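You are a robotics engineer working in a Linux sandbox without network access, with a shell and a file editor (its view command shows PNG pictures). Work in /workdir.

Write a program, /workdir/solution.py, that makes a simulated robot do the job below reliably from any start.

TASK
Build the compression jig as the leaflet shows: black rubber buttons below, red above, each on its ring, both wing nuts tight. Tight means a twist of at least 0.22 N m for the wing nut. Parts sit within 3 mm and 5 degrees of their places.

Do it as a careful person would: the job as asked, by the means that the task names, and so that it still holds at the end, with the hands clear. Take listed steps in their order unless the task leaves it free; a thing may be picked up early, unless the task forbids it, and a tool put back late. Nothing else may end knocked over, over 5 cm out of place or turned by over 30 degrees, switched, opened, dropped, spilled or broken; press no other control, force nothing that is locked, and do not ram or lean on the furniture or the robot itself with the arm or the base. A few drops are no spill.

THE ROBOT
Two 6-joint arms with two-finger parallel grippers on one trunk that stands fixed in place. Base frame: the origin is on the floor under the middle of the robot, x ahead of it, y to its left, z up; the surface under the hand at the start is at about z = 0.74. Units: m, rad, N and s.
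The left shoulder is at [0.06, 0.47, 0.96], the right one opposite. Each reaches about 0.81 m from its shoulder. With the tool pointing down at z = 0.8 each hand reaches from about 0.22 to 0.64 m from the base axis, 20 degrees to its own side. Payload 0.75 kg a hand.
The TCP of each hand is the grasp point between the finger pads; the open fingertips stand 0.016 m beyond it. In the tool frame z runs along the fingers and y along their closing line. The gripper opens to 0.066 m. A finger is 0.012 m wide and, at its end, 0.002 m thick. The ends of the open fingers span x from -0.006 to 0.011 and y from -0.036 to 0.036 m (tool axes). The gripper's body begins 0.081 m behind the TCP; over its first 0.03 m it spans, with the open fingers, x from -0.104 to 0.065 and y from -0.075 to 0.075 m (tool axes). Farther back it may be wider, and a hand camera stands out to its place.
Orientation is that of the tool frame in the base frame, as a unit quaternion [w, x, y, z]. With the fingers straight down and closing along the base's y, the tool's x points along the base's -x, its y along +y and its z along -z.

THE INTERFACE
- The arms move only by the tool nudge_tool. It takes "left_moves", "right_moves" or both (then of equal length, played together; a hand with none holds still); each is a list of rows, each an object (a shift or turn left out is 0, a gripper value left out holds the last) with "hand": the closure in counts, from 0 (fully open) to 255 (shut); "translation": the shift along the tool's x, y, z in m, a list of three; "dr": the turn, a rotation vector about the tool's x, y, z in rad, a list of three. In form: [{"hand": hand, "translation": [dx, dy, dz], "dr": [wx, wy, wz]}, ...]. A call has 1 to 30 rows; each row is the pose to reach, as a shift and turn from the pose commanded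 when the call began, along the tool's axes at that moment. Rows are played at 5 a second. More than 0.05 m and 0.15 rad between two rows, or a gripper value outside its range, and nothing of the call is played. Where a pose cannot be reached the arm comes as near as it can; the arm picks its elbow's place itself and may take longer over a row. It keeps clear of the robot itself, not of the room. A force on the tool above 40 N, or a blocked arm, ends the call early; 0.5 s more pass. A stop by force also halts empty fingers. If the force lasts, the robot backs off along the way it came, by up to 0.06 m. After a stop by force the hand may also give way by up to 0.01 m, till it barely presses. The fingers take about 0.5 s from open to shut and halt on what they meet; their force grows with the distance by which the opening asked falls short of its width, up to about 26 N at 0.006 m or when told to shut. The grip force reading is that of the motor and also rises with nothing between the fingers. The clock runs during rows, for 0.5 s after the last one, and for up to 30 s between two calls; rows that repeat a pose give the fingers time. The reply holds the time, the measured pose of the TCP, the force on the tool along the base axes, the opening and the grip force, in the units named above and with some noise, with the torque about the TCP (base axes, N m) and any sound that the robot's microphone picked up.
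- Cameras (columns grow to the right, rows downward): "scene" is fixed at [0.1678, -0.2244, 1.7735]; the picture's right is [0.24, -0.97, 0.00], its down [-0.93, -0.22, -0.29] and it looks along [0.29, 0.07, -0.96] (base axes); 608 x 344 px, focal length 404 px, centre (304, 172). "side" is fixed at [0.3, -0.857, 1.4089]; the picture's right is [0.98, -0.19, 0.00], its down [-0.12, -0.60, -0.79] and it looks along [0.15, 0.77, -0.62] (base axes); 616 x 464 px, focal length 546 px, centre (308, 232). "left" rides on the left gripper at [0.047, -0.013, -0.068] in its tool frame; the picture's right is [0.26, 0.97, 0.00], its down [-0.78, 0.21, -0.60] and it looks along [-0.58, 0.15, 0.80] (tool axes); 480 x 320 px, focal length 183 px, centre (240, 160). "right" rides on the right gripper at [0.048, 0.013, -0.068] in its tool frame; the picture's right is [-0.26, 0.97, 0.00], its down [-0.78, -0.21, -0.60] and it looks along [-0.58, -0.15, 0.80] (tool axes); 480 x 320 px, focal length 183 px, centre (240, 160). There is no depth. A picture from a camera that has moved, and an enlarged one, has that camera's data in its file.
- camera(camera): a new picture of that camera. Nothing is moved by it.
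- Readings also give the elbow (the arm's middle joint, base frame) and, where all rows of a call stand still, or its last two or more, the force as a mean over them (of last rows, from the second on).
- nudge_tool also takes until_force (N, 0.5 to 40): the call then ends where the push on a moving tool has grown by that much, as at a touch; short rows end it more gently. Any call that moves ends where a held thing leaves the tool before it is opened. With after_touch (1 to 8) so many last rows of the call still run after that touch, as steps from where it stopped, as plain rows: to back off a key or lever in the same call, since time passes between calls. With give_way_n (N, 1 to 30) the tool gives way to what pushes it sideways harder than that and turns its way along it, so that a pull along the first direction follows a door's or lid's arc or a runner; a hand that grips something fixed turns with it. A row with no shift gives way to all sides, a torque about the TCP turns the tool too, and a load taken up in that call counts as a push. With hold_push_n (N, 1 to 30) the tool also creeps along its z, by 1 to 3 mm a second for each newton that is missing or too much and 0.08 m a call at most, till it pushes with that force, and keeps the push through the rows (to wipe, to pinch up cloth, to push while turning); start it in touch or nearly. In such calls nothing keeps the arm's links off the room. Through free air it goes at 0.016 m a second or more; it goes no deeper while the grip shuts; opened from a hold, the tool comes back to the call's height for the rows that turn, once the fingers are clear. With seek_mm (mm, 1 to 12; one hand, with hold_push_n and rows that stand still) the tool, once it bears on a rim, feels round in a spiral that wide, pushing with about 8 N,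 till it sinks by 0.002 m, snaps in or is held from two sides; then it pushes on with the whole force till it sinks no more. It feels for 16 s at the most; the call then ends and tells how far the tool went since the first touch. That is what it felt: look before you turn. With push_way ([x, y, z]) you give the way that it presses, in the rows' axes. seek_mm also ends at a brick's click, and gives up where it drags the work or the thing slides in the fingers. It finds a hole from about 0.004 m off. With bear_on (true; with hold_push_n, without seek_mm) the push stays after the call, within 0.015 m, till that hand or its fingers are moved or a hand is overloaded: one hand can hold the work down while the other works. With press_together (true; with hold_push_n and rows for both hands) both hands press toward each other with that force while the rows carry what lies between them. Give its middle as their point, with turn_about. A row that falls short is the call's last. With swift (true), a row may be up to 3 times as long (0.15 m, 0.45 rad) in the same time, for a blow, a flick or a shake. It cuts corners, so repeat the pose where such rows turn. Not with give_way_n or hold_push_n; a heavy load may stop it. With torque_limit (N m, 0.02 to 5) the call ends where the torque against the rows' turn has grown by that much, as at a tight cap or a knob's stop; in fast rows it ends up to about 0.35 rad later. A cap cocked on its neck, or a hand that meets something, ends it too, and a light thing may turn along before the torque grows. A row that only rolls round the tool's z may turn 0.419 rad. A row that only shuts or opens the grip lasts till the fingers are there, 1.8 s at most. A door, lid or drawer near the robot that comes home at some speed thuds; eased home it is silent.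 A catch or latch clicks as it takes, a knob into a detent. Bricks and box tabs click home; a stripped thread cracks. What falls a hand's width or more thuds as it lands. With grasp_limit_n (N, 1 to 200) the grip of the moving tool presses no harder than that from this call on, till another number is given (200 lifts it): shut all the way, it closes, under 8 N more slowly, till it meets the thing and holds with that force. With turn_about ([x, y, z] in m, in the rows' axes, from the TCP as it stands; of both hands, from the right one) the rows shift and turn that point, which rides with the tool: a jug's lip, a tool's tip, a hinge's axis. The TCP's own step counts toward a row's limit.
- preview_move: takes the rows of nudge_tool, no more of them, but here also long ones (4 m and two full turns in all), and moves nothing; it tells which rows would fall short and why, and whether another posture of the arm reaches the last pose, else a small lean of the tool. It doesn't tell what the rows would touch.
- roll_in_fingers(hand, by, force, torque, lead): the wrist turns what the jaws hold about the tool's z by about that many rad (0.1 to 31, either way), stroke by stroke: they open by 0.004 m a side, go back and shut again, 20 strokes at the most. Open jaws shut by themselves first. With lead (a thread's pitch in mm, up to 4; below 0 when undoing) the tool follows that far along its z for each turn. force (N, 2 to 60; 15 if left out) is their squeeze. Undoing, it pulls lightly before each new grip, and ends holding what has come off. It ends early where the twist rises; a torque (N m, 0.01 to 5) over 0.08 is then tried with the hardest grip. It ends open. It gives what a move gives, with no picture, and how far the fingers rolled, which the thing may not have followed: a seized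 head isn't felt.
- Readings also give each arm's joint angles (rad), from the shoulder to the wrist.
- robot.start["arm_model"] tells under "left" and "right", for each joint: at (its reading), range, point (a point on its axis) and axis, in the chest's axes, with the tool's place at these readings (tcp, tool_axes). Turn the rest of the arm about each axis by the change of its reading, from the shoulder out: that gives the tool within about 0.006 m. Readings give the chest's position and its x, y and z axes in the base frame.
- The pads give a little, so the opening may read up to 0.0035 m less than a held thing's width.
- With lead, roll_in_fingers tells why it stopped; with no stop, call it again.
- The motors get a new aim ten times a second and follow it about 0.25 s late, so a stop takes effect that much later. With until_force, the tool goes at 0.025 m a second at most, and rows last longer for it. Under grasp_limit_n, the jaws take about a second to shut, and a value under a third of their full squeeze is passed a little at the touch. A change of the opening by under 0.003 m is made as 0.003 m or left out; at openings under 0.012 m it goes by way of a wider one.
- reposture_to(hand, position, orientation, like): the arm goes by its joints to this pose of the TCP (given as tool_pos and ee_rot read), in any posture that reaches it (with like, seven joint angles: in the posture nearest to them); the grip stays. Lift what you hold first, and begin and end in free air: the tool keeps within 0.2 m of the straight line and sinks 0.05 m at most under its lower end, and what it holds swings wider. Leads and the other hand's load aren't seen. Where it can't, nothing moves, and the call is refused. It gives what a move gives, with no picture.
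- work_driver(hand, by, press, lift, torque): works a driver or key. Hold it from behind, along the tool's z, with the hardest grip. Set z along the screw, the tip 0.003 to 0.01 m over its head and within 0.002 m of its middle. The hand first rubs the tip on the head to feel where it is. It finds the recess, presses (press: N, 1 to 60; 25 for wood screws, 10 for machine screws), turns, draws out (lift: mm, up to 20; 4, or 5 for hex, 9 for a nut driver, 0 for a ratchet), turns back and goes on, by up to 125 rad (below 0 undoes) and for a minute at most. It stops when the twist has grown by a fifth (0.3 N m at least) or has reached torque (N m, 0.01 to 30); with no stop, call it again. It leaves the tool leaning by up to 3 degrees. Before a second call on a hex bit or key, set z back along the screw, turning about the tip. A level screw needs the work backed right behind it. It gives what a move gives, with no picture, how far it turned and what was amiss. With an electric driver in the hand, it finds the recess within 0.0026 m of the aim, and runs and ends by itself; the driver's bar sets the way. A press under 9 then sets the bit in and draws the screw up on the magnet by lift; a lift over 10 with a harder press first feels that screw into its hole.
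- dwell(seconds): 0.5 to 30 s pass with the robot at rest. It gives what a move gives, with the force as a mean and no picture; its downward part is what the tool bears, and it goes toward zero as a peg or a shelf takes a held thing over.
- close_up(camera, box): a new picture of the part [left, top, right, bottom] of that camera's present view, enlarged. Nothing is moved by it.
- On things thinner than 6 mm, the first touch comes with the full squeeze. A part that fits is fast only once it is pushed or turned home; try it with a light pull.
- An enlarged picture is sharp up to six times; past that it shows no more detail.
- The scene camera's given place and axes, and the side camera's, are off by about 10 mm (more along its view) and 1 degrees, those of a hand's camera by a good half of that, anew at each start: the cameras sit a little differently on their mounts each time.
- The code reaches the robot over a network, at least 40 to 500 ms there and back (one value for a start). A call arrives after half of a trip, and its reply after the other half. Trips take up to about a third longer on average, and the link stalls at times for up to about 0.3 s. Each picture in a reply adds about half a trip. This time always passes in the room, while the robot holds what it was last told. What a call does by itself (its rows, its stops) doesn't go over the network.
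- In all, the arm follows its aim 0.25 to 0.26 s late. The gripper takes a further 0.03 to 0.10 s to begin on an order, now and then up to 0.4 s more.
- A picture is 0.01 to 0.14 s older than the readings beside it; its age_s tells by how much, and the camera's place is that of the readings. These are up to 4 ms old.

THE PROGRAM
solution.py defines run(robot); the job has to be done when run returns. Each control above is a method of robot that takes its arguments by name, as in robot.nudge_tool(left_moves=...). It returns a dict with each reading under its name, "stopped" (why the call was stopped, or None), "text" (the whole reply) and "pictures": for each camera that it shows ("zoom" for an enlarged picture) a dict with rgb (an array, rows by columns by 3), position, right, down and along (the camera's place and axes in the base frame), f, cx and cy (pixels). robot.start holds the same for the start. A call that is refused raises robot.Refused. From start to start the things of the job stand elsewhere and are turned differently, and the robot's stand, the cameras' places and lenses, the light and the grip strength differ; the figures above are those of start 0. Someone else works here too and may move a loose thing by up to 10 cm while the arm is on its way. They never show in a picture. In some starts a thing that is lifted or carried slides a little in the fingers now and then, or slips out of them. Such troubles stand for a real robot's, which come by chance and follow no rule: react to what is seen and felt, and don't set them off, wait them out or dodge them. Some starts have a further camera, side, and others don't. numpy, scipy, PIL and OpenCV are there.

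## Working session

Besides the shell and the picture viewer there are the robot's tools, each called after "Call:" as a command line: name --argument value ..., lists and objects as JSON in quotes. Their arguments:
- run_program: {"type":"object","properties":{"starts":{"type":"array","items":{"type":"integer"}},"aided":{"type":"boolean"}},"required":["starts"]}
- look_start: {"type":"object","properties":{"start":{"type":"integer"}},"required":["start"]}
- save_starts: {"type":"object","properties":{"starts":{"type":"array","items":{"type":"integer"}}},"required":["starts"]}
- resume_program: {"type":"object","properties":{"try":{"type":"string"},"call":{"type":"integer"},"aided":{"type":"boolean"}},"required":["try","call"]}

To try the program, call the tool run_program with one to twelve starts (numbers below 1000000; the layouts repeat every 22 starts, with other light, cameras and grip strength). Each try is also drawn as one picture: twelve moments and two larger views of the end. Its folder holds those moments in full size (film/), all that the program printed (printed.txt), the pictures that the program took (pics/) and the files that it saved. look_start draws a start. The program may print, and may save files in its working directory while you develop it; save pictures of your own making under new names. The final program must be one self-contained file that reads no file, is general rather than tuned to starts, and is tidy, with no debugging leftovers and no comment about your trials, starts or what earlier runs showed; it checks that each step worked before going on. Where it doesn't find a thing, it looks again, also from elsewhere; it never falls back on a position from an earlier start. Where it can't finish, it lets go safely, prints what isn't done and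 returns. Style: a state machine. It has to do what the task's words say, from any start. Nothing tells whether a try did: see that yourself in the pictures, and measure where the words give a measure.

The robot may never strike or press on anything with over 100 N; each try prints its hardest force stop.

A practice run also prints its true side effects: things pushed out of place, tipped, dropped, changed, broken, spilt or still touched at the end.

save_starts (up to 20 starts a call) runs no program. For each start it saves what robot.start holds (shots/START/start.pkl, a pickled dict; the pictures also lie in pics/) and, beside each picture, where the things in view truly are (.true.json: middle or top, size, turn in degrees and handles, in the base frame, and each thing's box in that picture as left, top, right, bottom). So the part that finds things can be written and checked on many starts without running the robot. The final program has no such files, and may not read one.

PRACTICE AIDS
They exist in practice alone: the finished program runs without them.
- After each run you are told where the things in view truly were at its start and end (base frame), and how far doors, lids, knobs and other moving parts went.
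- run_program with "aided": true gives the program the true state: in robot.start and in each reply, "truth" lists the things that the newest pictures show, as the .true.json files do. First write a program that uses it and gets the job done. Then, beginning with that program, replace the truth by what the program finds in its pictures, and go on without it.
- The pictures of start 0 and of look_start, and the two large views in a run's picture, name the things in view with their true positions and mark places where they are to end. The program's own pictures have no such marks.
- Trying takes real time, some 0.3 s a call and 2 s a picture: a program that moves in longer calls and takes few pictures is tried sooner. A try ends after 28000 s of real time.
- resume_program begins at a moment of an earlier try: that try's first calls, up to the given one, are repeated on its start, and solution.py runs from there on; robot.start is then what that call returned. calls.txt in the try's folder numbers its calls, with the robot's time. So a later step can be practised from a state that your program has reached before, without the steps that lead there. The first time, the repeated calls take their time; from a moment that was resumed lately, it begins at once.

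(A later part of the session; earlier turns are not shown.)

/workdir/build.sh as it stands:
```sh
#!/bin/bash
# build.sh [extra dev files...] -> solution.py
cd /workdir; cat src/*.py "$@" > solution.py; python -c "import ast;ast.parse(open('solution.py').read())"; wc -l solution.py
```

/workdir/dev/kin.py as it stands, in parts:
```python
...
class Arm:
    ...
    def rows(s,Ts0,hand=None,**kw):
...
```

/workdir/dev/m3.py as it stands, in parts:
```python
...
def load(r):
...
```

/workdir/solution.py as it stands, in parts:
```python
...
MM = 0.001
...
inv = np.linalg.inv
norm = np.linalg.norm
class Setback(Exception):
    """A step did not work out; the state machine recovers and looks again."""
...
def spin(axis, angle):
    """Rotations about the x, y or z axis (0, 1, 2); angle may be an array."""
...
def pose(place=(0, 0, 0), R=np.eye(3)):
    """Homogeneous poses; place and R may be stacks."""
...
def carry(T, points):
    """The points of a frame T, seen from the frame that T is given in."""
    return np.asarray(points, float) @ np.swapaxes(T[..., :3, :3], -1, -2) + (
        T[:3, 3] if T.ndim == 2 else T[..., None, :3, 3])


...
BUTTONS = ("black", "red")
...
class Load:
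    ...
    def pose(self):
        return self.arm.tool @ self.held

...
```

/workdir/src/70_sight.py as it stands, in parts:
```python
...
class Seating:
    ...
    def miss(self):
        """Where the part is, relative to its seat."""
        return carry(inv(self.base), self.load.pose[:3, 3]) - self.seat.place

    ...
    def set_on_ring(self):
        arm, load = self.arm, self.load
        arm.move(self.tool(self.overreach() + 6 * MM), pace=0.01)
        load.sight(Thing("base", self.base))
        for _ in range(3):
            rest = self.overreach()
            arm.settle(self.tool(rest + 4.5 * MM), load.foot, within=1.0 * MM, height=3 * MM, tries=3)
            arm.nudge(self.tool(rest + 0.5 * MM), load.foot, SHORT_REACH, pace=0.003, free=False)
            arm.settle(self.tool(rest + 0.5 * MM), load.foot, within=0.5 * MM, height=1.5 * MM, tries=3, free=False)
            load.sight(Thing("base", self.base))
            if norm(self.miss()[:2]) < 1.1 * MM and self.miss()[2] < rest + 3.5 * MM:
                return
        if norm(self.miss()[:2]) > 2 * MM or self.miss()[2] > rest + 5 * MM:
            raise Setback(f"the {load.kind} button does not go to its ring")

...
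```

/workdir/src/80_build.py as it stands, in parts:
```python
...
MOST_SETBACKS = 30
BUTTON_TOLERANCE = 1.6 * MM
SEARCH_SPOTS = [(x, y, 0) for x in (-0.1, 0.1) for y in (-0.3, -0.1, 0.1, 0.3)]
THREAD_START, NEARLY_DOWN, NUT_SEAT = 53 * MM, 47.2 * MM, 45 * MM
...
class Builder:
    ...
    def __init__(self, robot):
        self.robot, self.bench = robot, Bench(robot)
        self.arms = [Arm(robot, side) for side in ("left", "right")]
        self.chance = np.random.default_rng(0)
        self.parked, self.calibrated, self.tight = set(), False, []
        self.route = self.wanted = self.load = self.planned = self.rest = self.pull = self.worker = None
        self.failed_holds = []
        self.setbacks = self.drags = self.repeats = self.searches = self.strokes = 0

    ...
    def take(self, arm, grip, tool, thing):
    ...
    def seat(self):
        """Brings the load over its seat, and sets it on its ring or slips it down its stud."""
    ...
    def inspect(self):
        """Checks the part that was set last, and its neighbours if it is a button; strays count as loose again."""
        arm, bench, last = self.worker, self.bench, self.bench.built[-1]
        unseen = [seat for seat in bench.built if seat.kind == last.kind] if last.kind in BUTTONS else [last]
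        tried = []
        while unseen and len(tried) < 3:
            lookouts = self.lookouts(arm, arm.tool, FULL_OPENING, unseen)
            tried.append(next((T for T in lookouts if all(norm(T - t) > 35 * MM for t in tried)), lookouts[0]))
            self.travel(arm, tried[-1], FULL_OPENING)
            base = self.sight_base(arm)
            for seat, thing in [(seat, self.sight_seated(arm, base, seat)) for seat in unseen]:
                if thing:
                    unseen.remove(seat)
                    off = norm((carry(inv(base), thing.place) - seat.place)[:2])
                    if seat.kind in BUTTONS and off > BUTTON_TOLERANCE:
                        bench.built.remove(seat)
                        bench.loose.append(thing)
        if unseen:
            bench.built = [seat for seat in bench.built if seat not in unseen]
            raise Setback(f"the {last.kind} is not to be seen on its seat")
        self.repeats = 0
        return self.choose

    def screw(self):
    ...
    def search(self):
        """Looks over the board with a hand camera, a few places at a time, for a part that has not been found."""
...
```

```bash
cd /workdir; cat > dev/btn.py <<'E'
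import sys,pickle,glob,numpy as np
sys.path.insert(0,'.')
import solution as S
for run in sys.argv[1:]:
  for d in sorted(glob.glob('runs/'+run)):
    V=pickle.load(open(d+'/views.pkl','rb')); last=None; print(d)
    for v in V:
        call,name,truth=v[0],v[1],v[6]
        B=[x for x in truth if x['name'].startswith('compression')]
        if not B: continue
        T=np.linalg.inv(S.pose(B[0]['centre'][:2]+[S.BASE_TOP],S.spin(2,B[0]['yaw']*S.DEG)))
        P=[(x['name'][:3],S.carry(T,np.array(x['centre']))*1e3) for x in truth if x['name'][:3] in('red','bla')]
        P=[(n,p) for n,p in P if abs(p[0])<50 and abs(p[1])<12 and (p[2]<8 or 22<p[2]<28)]
        offs={(n,int(round(p[0]/36))):np.array([p[0]-36*round(p[0]/36),p[1]]) for n,p in P}
        last=last or {}
        ch=[(k,o) for k,o in offs.items() if k not in last or np.linalg.norm(o-last[k])>1.3]
        if ch: print('  ',call,name,' '.join('%s%d[%.1f,%.1f]'%(*k,*o) for k,o in ch))
        for k,o in ch: last[k]=o
E
python dev/btn.py 027_start9 027_start17 '02[679]_start26'
```

```text
runs/027_start9
   147 held_black bla1[-0.4,-0.1]
   178 base_base bla0[-0.0,0.0]
   242 held_black bla-1[-1.0,0.3]
   368 held_red red1[0.2,-0.9]
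   391 held_red red0[-0.0,0.0]
   446 base_base red-1[1.8,-0.1]
   723 nut_nut bla1[-0.6,-1.5]
   734 nut_nut bla-1[0.4,0.1]
   778 nut_nut bla-1[-1.0,0.3]
   798 nut_nut bla1[-0.4,0.5] red1[-0.4,0.5]
   925 base_base bla1[0.1,-1.2] red1[0.8,-0.5]
   1042 roll bla-1[-0.8,-1.5]
   1060 roll bla-1[-0.8,-0.1] red1[0.1,0.9]
   1065 base_base red0[0.0,1.4]
   1084 roll red-1[2.8,1.3]
   1110 roll red0[0.0,0.0]
   1133 roll red0[0.0,1.4]
   1143 roll bla-1[-1.5,-1.4]
runs/027_start17
   172 held_black bla1[0.9,0.9]
   215 base_base bla0[0.2,-1.0]
   238 held_black bla-1[1.6,1.7]
   351 held_red red1[0.1,-0.3]
   380 base_base red1[-0.6,-1.5]
   398 held_red red0[0.0,0.0]
   421 held_red red1[1.1,-0.0]
   457 held_red red-1[0.8,0.5]
   461 base_base red-1[1.6,1.7]
   743 nut_nut red1[0.4,-1.2] red0[-0.7,-1.2] red-1[0.8,0.5]
   871 base_base red1[1.1,-0.0]
   913 nut_nut bla1[0.1,-0.3] red0[0.5,-1.9] red-1[2.0,-0.2]
   945 nut_nut bla1[-1.1,1.1] bla-1[0.6,0.9] red0[-0.7,-1.2]
   956 nut_nut red-1[0.6,0.9]
   1000 base_base bla-1[0.3,2.4]
   1025 base_base bla-1[1.5,1.1]
   1038 roll bla1[0.1,0.4]
   1111 roll red1[-0.3,-1.2]
   1149 roll red-1[1.5,-0.1]
   1153 roll red1[0.7,-0.3]
runs/029_start26
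   618 stack_plate bla1[0.1,-0.5] bla0[1.0,0.1] bla-1[0.9,-0.4] red0[0.1,-1.0] red1[0.2,-1.5] red-1[0.9,-0.4]
   684 nut_nut red0[1.0,0.1] red1[1.2,-0.1]
   704 nut_nut bla-1[1.8,1.0]
   748 stack_plate red0[0.1,-1.0] red1[0.3,-1.2]
   779 nut_nut red1[0.2,0.4]
   788 nut_nut red1[0.3,-1.2]
   947 stack_plate red-1[-0.5,1.6]
   957 stack_plate bla-1[0.6,0.1]
   967 stack_plate red1[0.3,0.7]
   1007 stack_plate bla1[-1.1,0.5]
   1029 stack_plate bla1[0.4,-0.6] red-1[0.1,2.8]
```

```bash
cd /workdir; cat > dev/btn2.py <<'E'
import sys,pickle,glob,numpy as np
sys.path.insert(0,'.')
import solution as S
for run in sys.argv[1:]:
  for d in sorted(glob.glob('runs/'+run)):
    V=pickle.load(open(d+'/views.pkl','rb')); rows=[]
    for v in V:
        call,name,truth=v[0],v[1],v[6]
        B=[x for x in truth if x['name'].startswith('compression')]
        if not B: continue
        T=np.linalg.inv(S.pose(B[0]['centre'][:2]+[S.BASE_TOP],S.spin(2,B[0]['yaw']*S.DEG)))
        P=[(x['name'][:3],S.carry(T,np.array(x['centre']))*1e3) for x in truth if x['name'][:3] in('red','bla')]
        P=[(n,p) for n,p in P if abs(p[0])<50 and abs(p[1])<12 and (p[2]<8 or 22<p[2]<28)]
        offs={(n,int(round(p[0]/36))):np.array([p[0]-36*round(p[0]/36),p[1]]) for n,p in P}
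        if len(offs)==6: rows.append((call,B[0]['yaw'],np.array([offs[k] for k in sorted(offs)])))
    if not rows: continue
    print(d,len(rows))
    u=[rows[0]]
    for r in rows[1:]:
        if not np.allclose(r[2],u[-1][2]): u.append(r)
    for ch in np.array_split(np.arange(len(u)),5):
        if len(ch): 
            m=np.mean([u[i][2] for i in ch],0)
            print('  %4d-%4d n%2d yaw%6.1f '%(u[ch[0]][0],u[ch[-1]][0],len(ch),u[ch[-1]][1]),' '.join('[%4.1f,%4.1f]'%tuple(x) for x in m))
E
python dev/btn2.py '027*' '029*'; grep -n "seated red" runs/027_start9/trace.txt runs/027_start17/trace.txt runs/02[678]_start26/trace.txt | cut -c1-170
```

```text
runs/027_start12 158
   493- 820 n 9 yaw -12.0  [ 0.0, 0.1] [-0.0, 0.1] [ 0.6, 0.4] [ 0.0, 0.7] [-0.2, 1.0] [ 0.1,-0.7]
   829- 951 n 9 yaw -11.0  [ 0.2, 0.6] [-0.1, 0.4] [ 0.6, 0.4] [ 0.2, 0.8] [-0.2, 1.1] [ 0.1,-0.7]
   960-1093 n 9 yaw -12.0  [-0.4, 0.5] [-0.2, 0.2] [ 0.3, 0.2] [-0.3, 0.5] [-0.1, 1.1] [ 0.1,-0.9]
  1102-1166 n 9 yaw -16.0  [ 0.1, 0.6] [-0.1, 0.2] [ 0.8, 0.4] [ 0.3, 0.7] [-0.2, 1.1] [ 0.8,-0.8]
  1183-1225 n 9 yaw -20.0  [-0.2, 0.7] [-0.3, 0.5] [ 0.2, 0.5] [ 0.2, 0.9] [-0.2, 1.0] [ 0.5,-0.7]
runs/027_start13 146
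   444- 619 n 8 yaw 179.0  [-0.4,-0.6] [-1.0,-0.0] [-0.0, 0.6] [-1.0,-0.0] [-0.1,-1.0] [ 1.0,-0.4]
   624- 765 n 8 yaw 178.0  [-0.5,-0.9] [-1.0,-0.2] [-0.0, 0.6] [-1.0,-0.4] [-0.1,-1.0] [ 1.0, 0.0]
   776- 873 n 8 yaw 179.0  [-0.1,-0.9] [-0.5,-0.4] [ 0.1, 0.7] [-0.1,-0.4] [-0.1,-0.9] [ 1.1, 0.3]
   892-1045 n 7 yaw 176.0  [-0.1,-0.9] [-0.7,-0.2] [-0.0, 1.0] [-0.3,-0.0] [-0.2,-0.9] [ 1.2, 0.0]
  1049-1092 n 7 yaw 172.0  [-0.0,-1.0] [-0.2,-0.5] [-0.1, 1.0] [-0.4,-0.3] [-0.2,-1.0] [ 1.0, 0.4]
runs/027_start14 131
   416- 615 n 6 yaw -49.0  [-1.3,-0.5] [-0.7,-0.3] [-0.9,-0.0] [-1.7, 0.8] [-0.8, 0.7] [-1.2, 0.7]
   634- 696 n 6 yaw -49.0  [-0.9,-0.7] [-0.4, 0.1] [-0.6, 0.2] [-1.3, 0.9] [-0.7, 1.0] [-1.2, 0.8]
   705- 779 n 5 yaw -49.0  [-1.0,-0.5] [-0.7, 0.1] [-0.9, 0.2] [-1.2, 1.1] [-0.9, 1.4] [-1.3, 1.1]
   789- 847 n 5 yaw -49.0  [-0.9,-0.7] [-0.7,-0.2] [-0.7,-0.2] [-1.0, 0.7] [-0.8, 0.9] [-1.3, 0.6]
   869-1011 n 5 yaw -50.0  [-0.7,-0.4] [-0.0, 0.0] [-0.5, 0.1] [-1.0, 1.2] [-0.9, 0.8] [-1.2, 0.9]
runs/027_start16 145
   589- 847 n10 yaw -68.0  [-0.4,-0.4] [-0.3,-0.8] [-1.3, 0.3] [-0.9,-0.2] [ 0.8,-0.3] [-0.5,-0.3]
   866- 990 n10 yaw -70.0  [-0.1, 0.1] [ 0.0,-0.4] [-0.7, 0.7] [-0.7, 0.2] [ 0.7,-0.2] [-0.3,-0.0]
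   999-1126 n 9 yaw -71.0  [-0.0, 0.5] [ 0.1,-0.0] [-1.0, 0.9] [-0.6, 0.8] [ 0.5,-0.0] [-0.4, 0.6]
  1146-1182 n 9 yaw -74.0  [-0.3, 0.2] [ 0.1,-0.0] [-1.0, 1.2] [-0.4, 0.2] [ 0.7,-0.2] [-0.6, 0.2]
  1203-1262 n 9 yaw -82.0  [-0.3, 0.3] [-0.0,-0.1] [-1.2, 1.0] [-0.6, 0.3] [ 1.0,-0.2] [-0.2, 0.3]
runs/027_start17 159
   457- 776 n 7 yaw 166.0  [ 1.4, 1.7] [ 0.2,-1.0] [-0.1, 0.7] [ 1.2, 0.7] [-0.2,-1.1] [ 0.7,-0.6]
   785- 945 n 6 yaw 165.0  [ 1.4, 1.4] [ 0.2,-0.8] [-0.2, 0.6] [ 1.5, 0.4] [-0.0,-1.2] [ 0.9,-0.5]
   956-1079 n 6 yaw 165.0  [ 1.0, 1.8] [ 0.2,-0.6] [-0.4, 0.5] [ 0.9, 0.5] [-0.5,-1.2] [ 0.4,-0.5]
  1087-1117 n 6 yaw 164.0  [ 1.3, 1.7] [-0.1,-0.9] [-0.2, 0.2] [ 1.0, 0.6] [-0.7,-1.2] [ 0.1,-0.8]
  1125-1179 n 6 yaw 162.0  [ 1.1, 1.5] [ 0.3,-1.0] [-0.5, 0.3] [ 1.1,-0.1] [-0.4,-1.4] [ 0.3,-0.5]
runs/027_start3 148
   405- 668 n 7 yaw -30.0  [-0.3,-0.2] [ 0.5, 1.2] [-0.0, 0.1] [ 0.1, 0.2] [-0.1, 0.3] [ 0.9, 0.6]
   676- 773 n 7 yaw -30.0  [-1.2, 0.4] [-0.4, 0.9] [-0.3,-0.1] [-0.3, 0.4] [-0.6, 0.8] [ 0.6, 0.4]
   782- 912 n 7 yaw -31.0  [-0.9,-0.7] [-0.4, 0.6] [-0.3,-0.4] [ 0.0,-0.3] [-0.6,-0.0] [ 0.3,-0.0]
   930-1003 n 6 yaw -32.0  [-1.1,-0.2] [-0.1, 0.5] [-0.4,-0.5] [-0.3, 0.4] [-0.9,-0.1] [ 0.3, 0.2]
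  1011-1045 n 6 yaw -34.0  [-1.1,-0.2] [-0.4, 0.9] [-0.1,-0.4] [-0.7, 0.1] [-1.2, 0.4] [ 0.2, 0.7]
runs/027_start7 176
   425- 686 n 9 yaw -20.0  [ 0.1,-0.3] [-0.7,-0.3] [-0.6,-1.4] [-0.5, 0.5] [-0.2,-1.0] [ 0.1,-0.3]
   697- 845 n 8 yaw -22.0  [ 0.2,-0.3] [-0.6, 0.1] [-0.8,-0.6] [-0.6, 0.6] [ 0.0,-0.4] [ 0.1,-0.2]
   854-1017 n 8 yaw -23.0  [-0.3,-0.2] [-0.6,-0.2] [-1.2,-1.3] [-0.8, 0.6] [-0.5,-0.5] [-0.4,-0.8]
  1022-1063 n 8 yaw -24.0  [-0.1,-0.7] [-0.6,-0.3] [-1.0,-1.0] [-0.7, 0.5] [-0.1,-0.6] [-0.2,-0.2]
  1067-1144 n 8 yaw -31.0  [ 0.2,-0.3] [-0.4, 0.0] [-0.9,-0.5] [-0.7, 0.9] [-0.3,-0.3] [ 0.2, 0.1]
runs/027_start9 162
   446- 820 n 9 yaw 141.0  [-0.7, 0.2] [ 0.4,-0.5] [-0.2,-0.6] [ 1.9, 0.1] [ 0.3, 0.2] [ 0.2,-0.3]
   831- 925 n 8 yaw 138.0  [-0.6, 0.2] [ 0.5,-0.6] [-0.1,-0.3] [ 1.9,-0.2] [ 0.2, 0.2] [ 0.2, 0.1]
   951-1042 n 8 yaw 137.0  [-0.6,-0.7] [ 0.7,-0.7] [-0.1,-1.3] [ 1.8,-0.2] [-0.0,-0.0] [ 0.4,-0.6]
  1052-1108 n 8 yaw 135.0  [-0.8,-0.9] [ 0.3,-0.3] [-0.3,-0.7] [ 2.4, 0.8] [ 0.4, 0.9] [ 0.2, 0.5]
  1110-1145 n 8 yaw 134.0  [-1.3,-0.9] [ 0.2,-0.2] [-0.6,-1.3] [ 2.4, 1.4] [ 0.4, 0.6] [-0.6, 0.1]
runs/029_start26 53
   618- 694 n 6 yaw 174.0  [ 1.2,-0.1] [ 1.0,-0.1] [-0.3, 0.0] [ 1.2,-0.4] [ 0.4,-0.6] [ 0.6,-0.9]
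   704- 788 n 6 yaw 174.0  [ 1.3, 0.5] [ 1.0, 0.1] [-0.3,-0.1] [ 1.2,-0.3] [ 0.4,-0.5] [ 0.6,-0.7]
   806- 876 n 6 yaw 174.0  [ 1.8, 0.2] [ 1.0,-0.2] [ 0.3,-0.8] [ 1.0,-0.9] [ 0.1,-1.0] [ 0.3,-1.0]
   901- 967 n 6 yaw 171.0  [ 1.0, 0.2] [ 1.0, 0.1] [-0.5,-0.3] [-0.0, 1.4] [ 0.1,-0.5] [ 0.3,-0.2]
   971-1029 n 5 yaw 165.0  [ 1.3, 0.2] [ 1.0, 0.0] [-0.4, 0.1] [-0.1, 2.1] [ 0.1,-0.4] [ 0.3, 0.6]
runs/027_start9/trace.txt:229: 557 #373    seated red trust0.93 off[-0.5  1.6  0.1] err[-3.2  2.8  0.7] tilt0/0
runs/027_start9/trace.txt:248: 588 #396    seated red trust0.90 off[-1.4  1.3  0. ] err[-3.7  3.6  0.2] tilt0/0
runs/027_start9/trace.txt:249: 588 #397    seated red trust0.90 off[-0.9 -0.1  0.1] err[-3.7  3.3  0.3] tilt2/0
runs/027_start9/trace.txt:268: 610 #418    seated red trust0.91 off[ 0.1 -0.3 -0. ] err[-3.1  2.6 -0.1] tilt0/0
runs/027_start9/trace.txt:269: 610 #419    seated red trust0.88 off[-0.  -0.2  0. ] err[-3.6  2.7 -0.1] tilt0/0
runs/027_start9/trace.txt:288: 650 #447    seated red trust0.93 off[-0.  -0.3 -0. ] err[-3.3  2.4  0.2] tilt0/0
runs/027_start9/trace.txt:289: 650 #448    seated red trust0.91 off[-0.  -0.2  0.1] err[-3.8  2.5  0.2] tilt0/0
runs/027_start9/trace.txt:290: 650 #449    seated red trust0.89 off[-1.6  0.1 -0. ] err[-2.8  2.7  0.2] tilt0/0
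runs/027_start17/trace.txt:227: 563 #356    seated red trust0.91 off[0.3 1.9 0. ] err[-0.2  3.3  1.3] tilt0/0
runs/027_start17/trace.txt:246: 594 #381    seated red trust0.93 off[ 0.8  1.6 -0.1] err[-0.7  2.7  1.2] tilt0/0
runs/027_start17/trace.txt:265: 623 #403    seated red trust0.93 off[ 0.8  1.6 -0.1] err[-0.8  2.6  1.4] tilt0/0
runs/027_start17/trace.txt:266: 623 #404    seated red trust0.93 off[ 0.6  1.3 -0.2] err[-0.1  2.8  1.3] tilt0/0
runs/027_start17/trace.txt:285: 650 #426    seated red trust0.89 off[1.  1.3 0. ] err[0.7 2.9 0.4] tilt0/0
runs/027_start17/trace.txt:286: 650 #427    seated red trust0.91 off[0.1 0.8 0.1] err[0.7 3.2 0.6] tilt2/0
runs/027_start17/trace.txt:308: 702 #462    seated red trust0.95 off[ 0.8  1.5 -0.2] err[0.  3.2 0.8] tilt0/0
runs/027_start17/trace.txt:309: 702 #463    seated red trust0.93 off[-0.3  0.7  0.1] err[-0.2  3.3  1.3] tilt2/0
runs/027_start17/trace.txt:310: 702 #464    seated red trust0.93 off[-1.1 -0.6  0. ] err[-0.3  4.   0.9] tilt0/0
runs/028_start26/trace.txt:239: 624 #367    seated red trust0.91 off[-0.4  0.5  0.2] err[4.7 4.5 0.3] tilt0/0
runs/028_start26/trace.txt:258: 661 #393    seated red trust0.87 off[-0.2  0.5  0. ] err[ 4.9  4.3 -0.3] tilt2/0
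runs/028_start26/trace.txt:259: 661 #394    seated red trust0.87 off[ 0.   0.7 -0.1] err[ 5.   4.6 -0.3] tilt0/0
runs/028_start26/trace.txt:278: 700 #419    seated red trust0.88 off[-0.2  0.7 -0. ] err[ 5.1  4.7 -0.3] tilt1/0
runs/028_start26/trace.txt:279: 700 #420    seated red trust0.91 off[0.  0.7 0.2] err[ 5.2  4.9 -0.1] tilt1/0
runs/028_start26/trace.txt:280: 700 #421    seated red trust0.88 off[-0.8  0.4 -0. ] err[ 5.2  4.8 -0.2] tilt0/0
```

```bash
cd /workdir; awk '{c=substr($2,2)+0} c>=868' runs/029_start26/trace.txt | grep -v 'settled' | cut -c1-150 | awk '/roll/{printf "%s:%s ",$4,$6; r=1; next} {if(r)print ""; r=0; print}' | cut -c1-260; python - <<'E'
import pickle,numpy as np,sys
sys.path.insert(0,'.')
import solution as S
V=pickle.load(open('runs/029_start26/views.pkl','rb')); last=None
for v in V:
    call,name,truth=v[0],v[1],v[6]
    if call<860: continue
    B=[x for x in truth if x['name'].startswith('compression')]
    if not B: continue
    T=np.linalg.inv(S.pose(B[0]['centre'][:2]+[S.BASE_TOP],S.spin(2,B[0]['yaw']*S.DEG)))
    s=' '.join('%s%s t%s'%(x['name'][:3],(S.carry(T,np.array(x['centre']))*1e3).round(1).tolist(),x['tilt']) for x in truth if x['name'][:3] in('red','pre'))
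    if s!=last: print(call,B[0]['yaw'],s.replace(', ',','))
    last=s
E
```

```text
18:0.19 18:0.18 18:0.15 18:0.15 4:0.1 
1476 #874 CHOOSE
1476 #874 SCREW
1480 #876    stack plate trust0.82 turn 0.2 err[4.7 3.4] yaw-0.1
1480 #877    nut nut trust0.85 foot 45.9 inbase[69.8  0.3 56.4] yaw165 notruth
1483 #879    nut nut trust0.87 foot 46.4 inbase[69.9 -0.4 57. ] yaw166 notruth
1492 #884    shut w15.2 miss 
18:0.12 18:0.1 18:0.13 18:0.14 18:0.16 18:0.13 18:0.12 18:0.14 18:0.12 18:0.11 18:0.15 4:0.17 
1510 #899 CHOOSE
1510 #899 SCREW
1514 #901    stack plate trust0.88 turn -0.9 err[4.7 2.7] yaw0.1
1514 #902    nut nut trust0.87 foot 45.6 inbase[-70.3   1.6  54.5] yaw-6 err[5.  4.8 1.3] tilt0/0
1518 #904    nut nut trust0.84 foot 46.0 inbase[-70.2   1.6  54.8] yaw-6 err[5.1 4.7 1.7] tilt0/0
1524 #907    shut w15.2 miss 
18:0.13 18:0.12 18:0.09 18:0.12 18:0.17 18:0.16 18:0.18 18:0.16 18:0.17 18:0.16 18:0.23 
1539 #921 CHOOSE
1539 #921 SCREW
1543 #923    stack plate trust0.85 turn -0.0 err[4.6 3. ] yaw0.1
1543 #924    nut nut trust0.86 foot 45.3 inbase[69.7  0.9 55.4] yaw-13 notruth
1546 #926    nut nut trust0.85 foot 46.1 inbase[70.2  0.7 56.3] yaw-13 notruth
1552 #929    shut w15.2 miss 
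18:0.1 18:0.14 18:0.24 18:0.28 3:0.22 3:0.26 3:0.22 18:0.29 3:0.26 3:0.24 3:0.24 18:0.33 3:0.33 3:0.36 3:0.27 3:0.35 
1570 #947    stack plate trust0.84 turn -0.3 err[5.7 3. ] yaw-0.2
3:0.31 3:0.35 3:0.42 3:0.39 
1574 #952    stack plate trust0.92 turn -0.3 err[5.7 3. ] yaw-0.5
3:0.35 3:0.41 3:0.45 3:0.42 
1578 #957    stack plate trust0.94 turn -0.2 err[5.6 3.1] yaw0.3
3:0.37 3:0.38 3:0.35 3:0.44 
1583 #962    stack plate trust0.93 turn 0.0 err[5.7 3.4] yaw0.3
3:0.46 3:0.5 3:0.67 3:0.95 
1588 #967    stack plate trust0.94 turn -0.7 err[5.8 3.3] yaw0.7
1591 #969 CHOOSE
1591 #969 SCREW
1596 #971    stack plate trust0.92 turn -0.5 err[4.9 2.7] yaw0.1
1596 #972    nut nut trust0.89 foot 45.1 inbase[-70.    1.3  54.9] yaw-174 err[5.  3.9 1.8] tilt0/0
1599 #974    nut nut trust0.88 foot 45.9 inbase[-69.5   1.2  55.8] yaw-175 err[5.4 3.7 2.7] tilt0/0
1605 #977    shut w15.2 miss 
18:0.04 18:0.37 3:0.34 3:0.86 3:0.66 
1612 #984    stack plate trust0.91 turn -2.8 err[4.5 3.5] yaw0.4
1615 #986 CHOOSE
1615 #986 SCREW
1617 #988    stack plate trust0.92 turn -0.0 err[4.8 3.5] yaw0.4
1617 #989    nut nut trust0.88 foot 45.1 inbase[-70.    0.8  55.3] yaw-176 err[5.4 4.6 1.5] tilt0/0
1621 #991    nut nut trust0.84 foot 45.9 inbase[-69.5   0.6  56.4] yaw-176 err[5.9 4.3 2.6] tilt0/0
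1626 #994    shut w15.2 miss 
6:0.16 6:0.16 6:0.07 6:0.16 6:0.32 3:0.62 3:0.35 3:0.37 
1636 #1004    stack plate trust0.91 turn -0.4 err[4.7 3.1] yaw-0.1
3:0.61 3:0.78 
1638 #1007    stack plate trust0.91 turn -1.6 err[4.9 3.3] yaw0.3
1642 #1009 CHOOSE
1642 #1009 SCREW
1645 #1011    stack plate trust0.92 turn 0.1 err[5.1 2.6] yaw0.4
1645 #1012    nut nut trust0.88 foot 44.9 inbase[69.7  0.6 55.3] yaw-157 notruth
1648 #1014    nut nut trust0.88 foot 45.8 inbase[70.1  0.6 56.5] yaw-157 notruth
1654 #1017    shut w15.2 miss 
6:0.16 6:0.13 6:0.1 6:0.16 6:0.28 3:0.2 3:0.28 3:0.52 3:0.58 3:0.83 
1666 #1029    stack plate trust0.89 turn -1.6 err[5.  2.9] yaw-0.2
1670 #1031 CHOOSE
1670 #1031 FINISH
1676 #1033    FINAL bra[70,0,25] bra[-69,0,5] bla[36,-1,6] bla[1,-1,6] bla[-34,0,6] pre[0,0,36] bra[-70,1,25] bra[69,0,5] red[0,-1,26] red[36,0,26] re
1676 #1033 END cpu 8
876 174.0 pre[0.0,0.0,37.0] t0 red[0.1,-1.0,27.0] t0 red[36.3,-1.2,27.0] t0 red[-34.1,-0.6,27.0] t0 pre[0.0,0.0,16.0] t0
901 173.0 pre[0.0,0.0,37.0] t0 red[0.1,-1.0,27.0] t0 red[36.3,-0.6,27.0] t0 red[-34.2,-0.2,27.0] t0 pre[0.0,0.0,16.0] t0
923 173.0 pre[0.0,0.0,37.0] t0 red[0.1,-1.0,26.0] t0 red[36.3,-0.6,26.0] t0 red[-34.2,-0.2,26.0] t0 pre[0.0,0.0,16.0] t0
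947 173.0 pre[-0.1,1.0,37.0] t0 red[0.0,0.0,26.0] t0 red[36.3,-0.6,26.0] t0 red[-36.5,1.6,26.0] t0 pre[-1.1,0.9,16.0] t0
952 173.0 pre[-0.1,1.0,37.0] t0 red[0.1,-1.0,26.0] t0 red[36.3,-0.6,26.0] t0 red[-36.5,1.6,26.0] t0 pre[-1.1,0.9,16.0] t0
957 172.0 pre[-0.1,1.0,37.0] t0 red[0.0,-0.0,26.0] t0 red[36.3,0.1,26.0] t0 red[-36.6,1.9,26.0] t0 pre[-1.1,0.9,16.0] t0
962 172.0 pre[-0.1,1.0,37.0] t0 red[0.1,-1.0,26.0] t0 red[36.3,0.1,26.0] t0 red[-36.6,1.9,26.0] t0 pre[-1.1,0.9,16.0] t0
967 171.0 pre[-0.2,1.0,37.0] t0 red[0.0,0.0,26.0] t0 red[36.3,0.7,26.0] t0 red[-35.7,1.4,26.0] t0 pre[-0.2,1.0,16.0] t0
971 171.0 pre[-0.2,1.0,36.0] t0 red[0.0,0.0,26.0] t0 red[36.3,0.7,26.0] t0 red[-35.7,1.4,26.0] t0 pre[-0.2,1.0,16.0] t0
984 168.0 pre[-0.2,1.0,37.0] t0 red[0.2,-1.0,26.0] t0 red[36.7,0.6,26.0] t0 red[-36.1,1.5,26.0] t0 pre[-0.2,1.0,16.0] t0
988 168.0 pre[-0.2,1.0,36.0] t0 red[0.2,-1.0,26.0] t0 red[36.7,0.6,26.0] t0 red[-36.1,1.5,26.0] t0 pre[-0.2,1.0,16.0] t0
1004 168.0 pre[-0.2,1.0,37.0] t0 red[-0.0,-0.0,26.0] t0 red[36.7,0.6,26.0] t0 red[-36.3,2.5,26.0] t0 pre[-0.2,1.0,16.0] t0
1007 166.0 pre[-0.2,1.0,37.0] t0 red[0.0,0.0,26.0] t0 red[35.9,0.7,26.0] t0 red[-36.6,2.2,26.0] t0 pre[-1.2,0.7,16.0] t0
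1011 166.0 pre[-0.2,1.0,36.0] t0 red[0.0,0.0,26.0] t0 red[35.9,0.7,26.0] t0 red[-36.6,2.2,26.0] t0 pre[-1.2,0.7,16.0] t0
1029 165.0 pre[0.0,-0.0,37.0] t0 red[0.3,-1.0,26.0] t0 red[36.1,0.4,26.0] t0 red[-35.9,2.8,26.0] t0 pre[0.0,-0.0,16.0] t0
```

```bash
cd /workdir; python dev/btn2.py '01[5-9]*' '02[0-6]*' 2>&1 | cut -c1-120 | head -90; grep -h "seated \(red\|black\)" runs/02[6-8]*/trace.txt | grep -o 'off\[[^]]*\]' | tr -d 'of[]' | awk '{d=sqrt($1*$1+$2*$2); h[int(d/0.25)]++} END{for(i=0;i<14;i++) printf "%.2f:%d ", i*.25, h[i]; print ""}'
```

```text
Traceback (most recent call last):
  File "/workdir/dev/btn2.py", line 6, in <module>
    V=pickle.load(open(d+'/views.pkl','rb')); rows=[]
                  ~~~~^^^^^^^^^^^^^^^^^^^^^
FileNotFoundError: [Errno 2] No such file or directory: 'runs/015_start5/views.pkl'
0.00:23 0.25:33 0.50:63 0.75:39 1.00:44 1.25:28 1.50:15 1.75:8 2.00:3 2.25:1 2.50:1 2.75:0 3.00:0 3.25:0 
```

```bash
cd /workdir; awk '{c=substr($2,2)+0} c>=985' runs/027_start9/trace.txt | grep -v 'settled\|nut nut\|shut\|CHOOSE' | cut -c1-100 | awk '/roll/{printf "%s:%s ",$4,$6; r=1; next} {if(r)print ""; r=0; print}' | cut -c1-260; python - <<'E'
import pickle,numpy as np,sys
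sys.path.insert(0,'.')
import solution as S
V=pickle.load(open('runs/027_start9/views.pkl','rb')); last=None
for v in V:
    call,name,truth=v[0],v[1],v[6]
    if call<985: continue
    B=[x for x in truth if x['name'].startswith('compression')]
    if not B: continue
    T=np.linalg.inv(S.pose(B[0]['centre'][:2]+[S.BASE_TOP],S.spin(2,B[0]['yaw']*S.DEG)))
    s=' '.join('%s%s y%s'%(x['name'][:3],(S.carry(T,np.array(x['centre']))*1e3).round(1).tolist(),x['yaw']-B[0]['yaw']) for x in truth if x['name'][:3] in('red',))
    if s!=last: print(call,B[0]['yaw'],s.replace(', ',','))
    last=s
V=pickle.load(open('runs/029_start26/views.pkl','rb')); last=None
for v in V:
    call,name,truth=v[0],v[1],v[6]
    B=[x for x in truth if x['name'].startswith('compression')]
    s=' '.join('%s y%s'%(x['name'][:3],x['yaw']-B[0]['yaw']) for x in truth if x['name'][:3] in('red','bla'))
    if s!=last and call>860: print(call,s)
    last=s
E
```

```text
3:0.35 3:0.39 3:0.47 3:0.29 3:0.36 3:0.39 
1468 #997 SCREW
1480 #1000    base base trust0.83 [408.  -38.5 763.5] err[-2.   2.5] yaw0.4
18:0.15 18:0.52 3:0.31 3:0.35 3:0.33 3:0.3 3:0.36 3:0.38 3:0.41 3:0.45 3:0.4 3:0.38 3:0.46 3:0.54 3:0.48 3:0.53 3:0.45 3:0.49 3:0.55 3:0.52 3:0.46 3:0.53 3:0.51 3:0.5 3:0.38 3:0.41 3:0.81 3:0.75 
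1521 #1062 SCREW
1533 #1065    base base trust0.85 [409.9 -38.2 764.2] err[-0.1  2.8] yaw0.6
18:0.17 18:0.4 3:0.6 3:0.36 3:0.36 3:0.75 3:0.89 
1555 #1088 SCREW
1567 #1091    base base trust0.85 [406.9 -39.  765. ] err[-3.1  2. ] yaw1.0
6:0.07 6:0.11 6:0.16 6:0.24 6:0.43 3:0.5 3:0.37 3:0.37 3:0.81 3:1.06 
1594 #1116 SCREW
1606 #1119    base base trust0.82 [409.3 -39.1 764.1] err[0.3 2.9] yaw0.9
6:0.13 6:0.16 6:0.08 6:0.19 6:0.38 3:0.36 3:0.35 3:0.4 3:0.5 3:0.58 3:0.86 
1631 #1147 FINISH
1637 #1149    FINAL bra[-70,1,25] bra[-69,0,5] bla[1,-1,6] bla[-37,-1,6] bla[35,-1,6] pre[1,1,16] br
1637 #1149 END cpu 60
986 138.0 red[36.8,-0.5,26.0] y-276.0 red[-0.0,-0.0,26.0] y-130.0 red[-34.0,0.4,26.0] y-198.0
1015 138.0 red[36.1,-1.2,26.0] y-276.0 red[-0.0,-0.0,26.0] y-130.0 red[-34.0,0.4,26.0] y-198.0
1042 137.0 red[36.1,-0.6,26.0] y-275.0 red[0.0,0.0,26.0] y-129.0 red[-34.0,-0.2,26.0] y-197.0
1052 137.0 red[36.1,-0.6,26.0] y-276.0 red[0.0,0.0,26.0] y-129.0 red[-33.2,0.5,26.0] y-197.0
1058 137.0 red[36.1,-0.6,26.0] y-276.0 red[0.7,0.7,26.0] y-129.0 red[-33.2,0.5,26.0] y-197.0
1060 137.0 red[36.1,0.9,26.0] y-276.0 red[0.7,0.7,26.0] y-130.0 red[-33.9,1.2,26.0] y-198.0
1065 137.0 red[36.1,0.9,26.0] y-276.0 red[0.0,1.4,26.0] y-130.0 red[-33.9,1.2,26.0] y-198.0
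1080 136.0 red[36.1,1.5,26.0] y-275.0 red[0.0,1.4,26.0] y-129.0 red[-33.9,0.6,26.0] y-197.0
1084 136.0 red[36.1,0.1,26.0] y-275.0 red[0.7,0.7,26.0] y-129.0 red[-33.2,1.3,26.0] y-197.0
1086 136.0 red[36.1,0.1,26.0] y-276.0 red[0.7,0.7,26.0] y-130.0 red[-33.2,1.3,26.0] y-198.0
1108 135.0 red[36.8,0.0,26.0] y-275.0 red[0.7,0.7,26.0] y-129.0 red[-33.2,0.7,26.0] y-197.0
1110 135.0 red[35.4,-0.0,26.0] y-275.0 red[0.0,0.0,26.0] y-129.0 red[-33.2,0.7,26.0] y-197.0
1112 135.0 red[35.4,-0.0,26.0] y-276.0 red[0.0,0.0,26.0] y-130.0 red[-33.9,1.4,26.0] y-198.0
1119 135.0 red[35.4,-0.0,26.0] y-276.0 red[0.7,0.7,26.0] y-130.0 red[-33.9,1.4,26.0] y-198.0
1133 135.0 red[35.4,-0.0,26.0] y-276.0 red[0.0,1.4,26.0] y-130.0 red[-33.9,1.4,26.0] y-198.0
1135 135.0 red[35.4,-0.0,26.0] y-276.0 red[0.7,0.7,26.0] y-130.0 red[-33.9,1.4,26.0] y-198.0
1139 135.0 red[35.4,-0.0,26.0] y-276.0 red[0.7,0.7,26.0] y-130.0 red[-33.2,2.1,26.0] y-198.0
1143 134.0 red[35.3,0.6,26.0] y-275.0 red[0.7,0.7,26.0] y-129.0 red[-33.3,1.5,26.0] y-197.0
1145 134.0 red[36.1,-0.1,26.0] y-275.0 red[0.7,0.7,26.0] y-129.0 red[-33.3,1.5,26.0] y-197.0
876 bla y-231.0 bla y-133.0 bla y-306.0 red y-152.0 red y5.0 red y-266.0
901 bla y-231.0 bla y-133.0 bla y-305.0 red y-152.0 red y5.0 red y-266.0
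947 bla y-231.0 bla y-133.0 bla y-306.0 red y-152.0 red y4.0 red y-267.0
952 bla y-232.0 bla y-133.0 bla y-306.0 red y-152.0 red y4.0 red y-267.0
957 bla y-231.0 bla y-133.0 bla y-305.0 red y-152.0 red y5.0 red y-266.0
967 bla y-231.0 bla y-132.0 bla y-305.0 red y-152.0 red y5.0 red y-266.0
984 bla y-231.0 bla y-132.0 bla y-305.0 red y-151.0 red y5.0 red y-266.0
1004 bla y-231.0 bla y-133.0 bla y-305.0 red y-152.0 red y4.0 red y-267.0
1007 bla y-231.0 bla y-133.0 bla y-305.0 red y-152.0 red y5.0 red y-266.0
1029 bla y-231.0 bla y-133.0 bla y-305.0 red y-152.0 red y4.0 red y-267.0
```

```bash
cd /workdir; cat > dev/btn3.py <<'E'
import re,glob,numpy as np,sys
rows=[]
for f in sorted(glob.glob('runs/'+sys.argv[1]+'/trace.txt')):
    L=open(f).read().split('\n'); held=None; n=0; lean=None
    for i,l in enumerate(L):
        if l.endswith(' SEAT'): n=0; held=None; lean=re.search(r'lean(-?\d+)',L[i+1]).group(1)
        m=re.search(r'held (red|black) .*H\[([^\]]*)\] pitch(-?\d+).*inbase\[([^\]]*)\]',l)
        if m: held=np.array(m.group(4).split(),float); n+=1; kind=m.group(1); H=m.group(2)
        if l.endswith('INSPECT') and held is not None:
            offs=[]
            for k in L[i+1:i+9]:
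                if 'CHOOSE' in k: break
                m=re.search(r'seated \w+ trust\S+ off\[([^\]]*)\]',k)
                if m: offs.append(np.array(m.group(1).split(),float))
            if offs:
                h=held.copy(); h[0]-=36*round(h[0]/36); h[2]-=20.5*(kind=='red')
                rows.append((f[5:-10],kind,round(held[0]/36),n,int(lean),h,offs[-1]))
            held=None
A=np.array([r[5] for r in rows]);B=np.array([r[6] for r in rows])
print(len(rows),'held rms',np.sqrt((A**2).mean(0)).round(2),'seated rms',np.sqrt((B**2).mean(0)).round(2),'diff rms',np.sqrt(((B-A)**2).mean(0)).round(2), 'corr',[np.corrcoef(A[:,k],B[:,k])[0,1].round(2) for k in (0,1)])
for r in rows:
    if np.linalg.norm(r[6][:2])>1.15: print(*r)
print(np.bincount([r[3] for r in rows]))
E
python dev/btn3.py '02[6-8]*'
```

```text
127 held rms [0.5  0.46 1.22] seated rms [1.02 0.8  0.09] diff rms [1.23 0.75 1.22] corr [np.float64(-0.2), np.float64(0.39)]
027_start14 black 1 3 -40 [-0.1  0.3  0.4] [ 1.2 -0.1  0.1]
027_start14 red -1 3 0 [ 0.4 -0.6  1.4] [ 0.7 -1.1 -0.1]
027_start14 red 1 3 0 [ 0.8 -0.5  1.4] [ 1.5 -0.6  0.5]
027_start16 black -1 3 0 [ 0.7 -0.7  0.8] [ 0.9 -0.9 -0.1]
027_start16 red -1 5 20 [-3.8  1.2  1.3] [ 7.2 -4.4  0.2]
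027_start16 red 1 3 0 [ 1.  -0.2 -0.1] [ 1.6 -0.1  0.1]
027_start17 black 0 5 0 [0.2 0.3 1.7] [ 0.2  1.2 -0.1]
027_start17 black 1 3 0 [-0.5 -0.9  0.2] [-0.6 -1.5 -0. ]
027_start17 red -1 3 0 [ 0.2  0.8 -0.3] [0.3 1.9 0. ]
027_start17 red -1 3 0 [0.5 0.9 1.1] [ 0.8  1.6 -0.1]
027_start17 red 0 3 0 [ 0.2  0.2 -0.3] [ 0.6  1.3 -0.2]
027_start17 red 1 4 -10 [-0.1 -0.8 -0.1] [-1.1 -0.6  0. ]
027_start2 black 0 3 -15 [-0.2 -0.7  1.4] [-1.4 -0.1  0. ]
027_start3 red -1 3 0 [0.  0.4 1.5] [0.  1.7 0.1]
027_start7 black 1 3 -5 [-0.1 -0.3 -0.1] [-0.9 -0.8 -0. ]
027_start9 red -1 3 0 [ 0.   1.1 -0.6] [-0.5  1.6  0.1]
027_start9 red 1 3 -5 [-1.  -0.2  2.2] [-1.6  0.1 -0. ]
028_start22 black -1 3 0 [-0.3 -0.1  0.8] [-1.1 -0.4 -0. ]
028_start22 black 0 3 0 [0.5 1.  0.2] [ 0.5  1.2 -0. ]
028_start22 black 1 4 -25 [0.  0.8 2.2] [ 1.3  0.3 -0.1]
028_start23 black -1 3 0 [-0.5  0.4  1.2] [-1.1  1.3 -0.1]
028_start23 black 0 3 0 [0.2 0.8 1.1] [-0.1  1.3  0. ]
028_start24 black 0 3 -15 [-0.2 -0.4  1.1] [-1.2 -0.3 -0.1]
028_start24 black 1 3 -45 [-0.3  0.4  1.1] [-4.5 -0.5 -0. ]
028_start24 black 1 4 0 [-0.2 -0.7  1.1] [-0.1 -1.4 -0.1]
028_start26 black 0 3 0 [0.1 0.4 1.4] [-0.4  1.8  0. ]
028_start27 red 0 3 0 [-0.1 -0.1  2. ] [1.1 1.1 0.1]
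028_start27 red 1 3 -30 [-0.1  0.   1.2] [-1.2  0.5  0. ]
028_start30 black 0 3 -15 [0.1 0.2 1.4] [-0.6  1.1 -0.1]
028_start30 black 1 3 0 [-0.2  0.4  1.5] [ 2.  -0.8  0. ]
028_start32 black 1 3 -15 [0.1 0.1 1.2] [-1.7  0.3  0. ]
028_start32 black 1 3 -5 [-0.6 -0.5  1.3] [-1.2  0.4 -0. ]
028_start32 red -1 3 0 [-0.2  0.   1.2] [-1.1 -0.5 -0.1]
028_start32 red 1 3 -50 [ 0.2 -0.1  3.7] [-1.9  0.   0.2]
028_start32 red -1 3 0 [ 0.  -0.2  0.7] [-1.3 -0.6 -0.1]
028_start37 red 1 2 -55 [0.3 0.3 0. ] [ 1.3 -0.5 -0. ]
[  0   0   7 104  12   4]
```

```bash
cd /workdir; python - <<'E'
def sub(f,a,b):
    s=open(f).read(); assert s.count(a)==1,(f,a,s.count(a)); open(f,'w').write(s.replace(a,b))
f='src/80_build.py'
sub(f,"BUTTON_TOLERANCE = 1.6 * MM\n","BUTTON_TOLERANCES = np.array([1.25, 1.45, 1.65, 1.9, 2.2]) * MM\n")
sub(f,"        self.failed_holds = []\n","        self.failed_holds, self.corrected = [], []\n")
sub(f,'''        """Checks the part that was set last, and its neighbours if it is a button; strays count as loose again."""
''','''        """Checks the part that was set last, and its neighbours if it is a button; strays count as loose again.

        Buttons may shift under the plates, so they have to start nearer to their rings than the task asks.
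        """
''')
sub(f,'''                    if seat.kind in BUTTONS and off > BUTTON_TOLERANCE:
                        bench.built.remove(seat)
                        bench.loose.append(thing)
''','''                    if seat.kind in BUTTONS and off > BUTTON_TOLERANCES.take(self.corrected.count(seat), mode="clip"):
                        self.corrected.append(seat)
                        bench.built.remove(seat)
                        bench.loose.append(thing)
''')
sub(f,'''        self.repeats = 0
        return self.choose
''','''        if last not in bench.built and self.corrected.count(last) > len(BUTTON_TOLERANCES):
            raise Setback(f"the {last.kind} button does not stay on its ring")
        self.repeats = 0
        return self.choose
''')
f='src/70_sight.py'
sub(f,"if norm(self.miss()[:2]) < 1.1 * MM and","if norm(self.miss()[:2]) < 0.85 * MM and")
E
./build.sh; awk 'length>120' solution.py; python -c "
import solution as S; print(S.BUTTON_TOLERANCES.take(9,mode='clip'),S.BUTTON_TOLERANCES.take(0,mode='clip'))"; cp solution.py clean_v1.py; for k in 20 21 2 15 18 19 4 8 10 11 1 5; do echo -n "$((k+110)) "; done
```

```text
2373 solution.py
0.0022 0.00125
130 131 112 125 128 129 114 118 120 121 111 115 
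```

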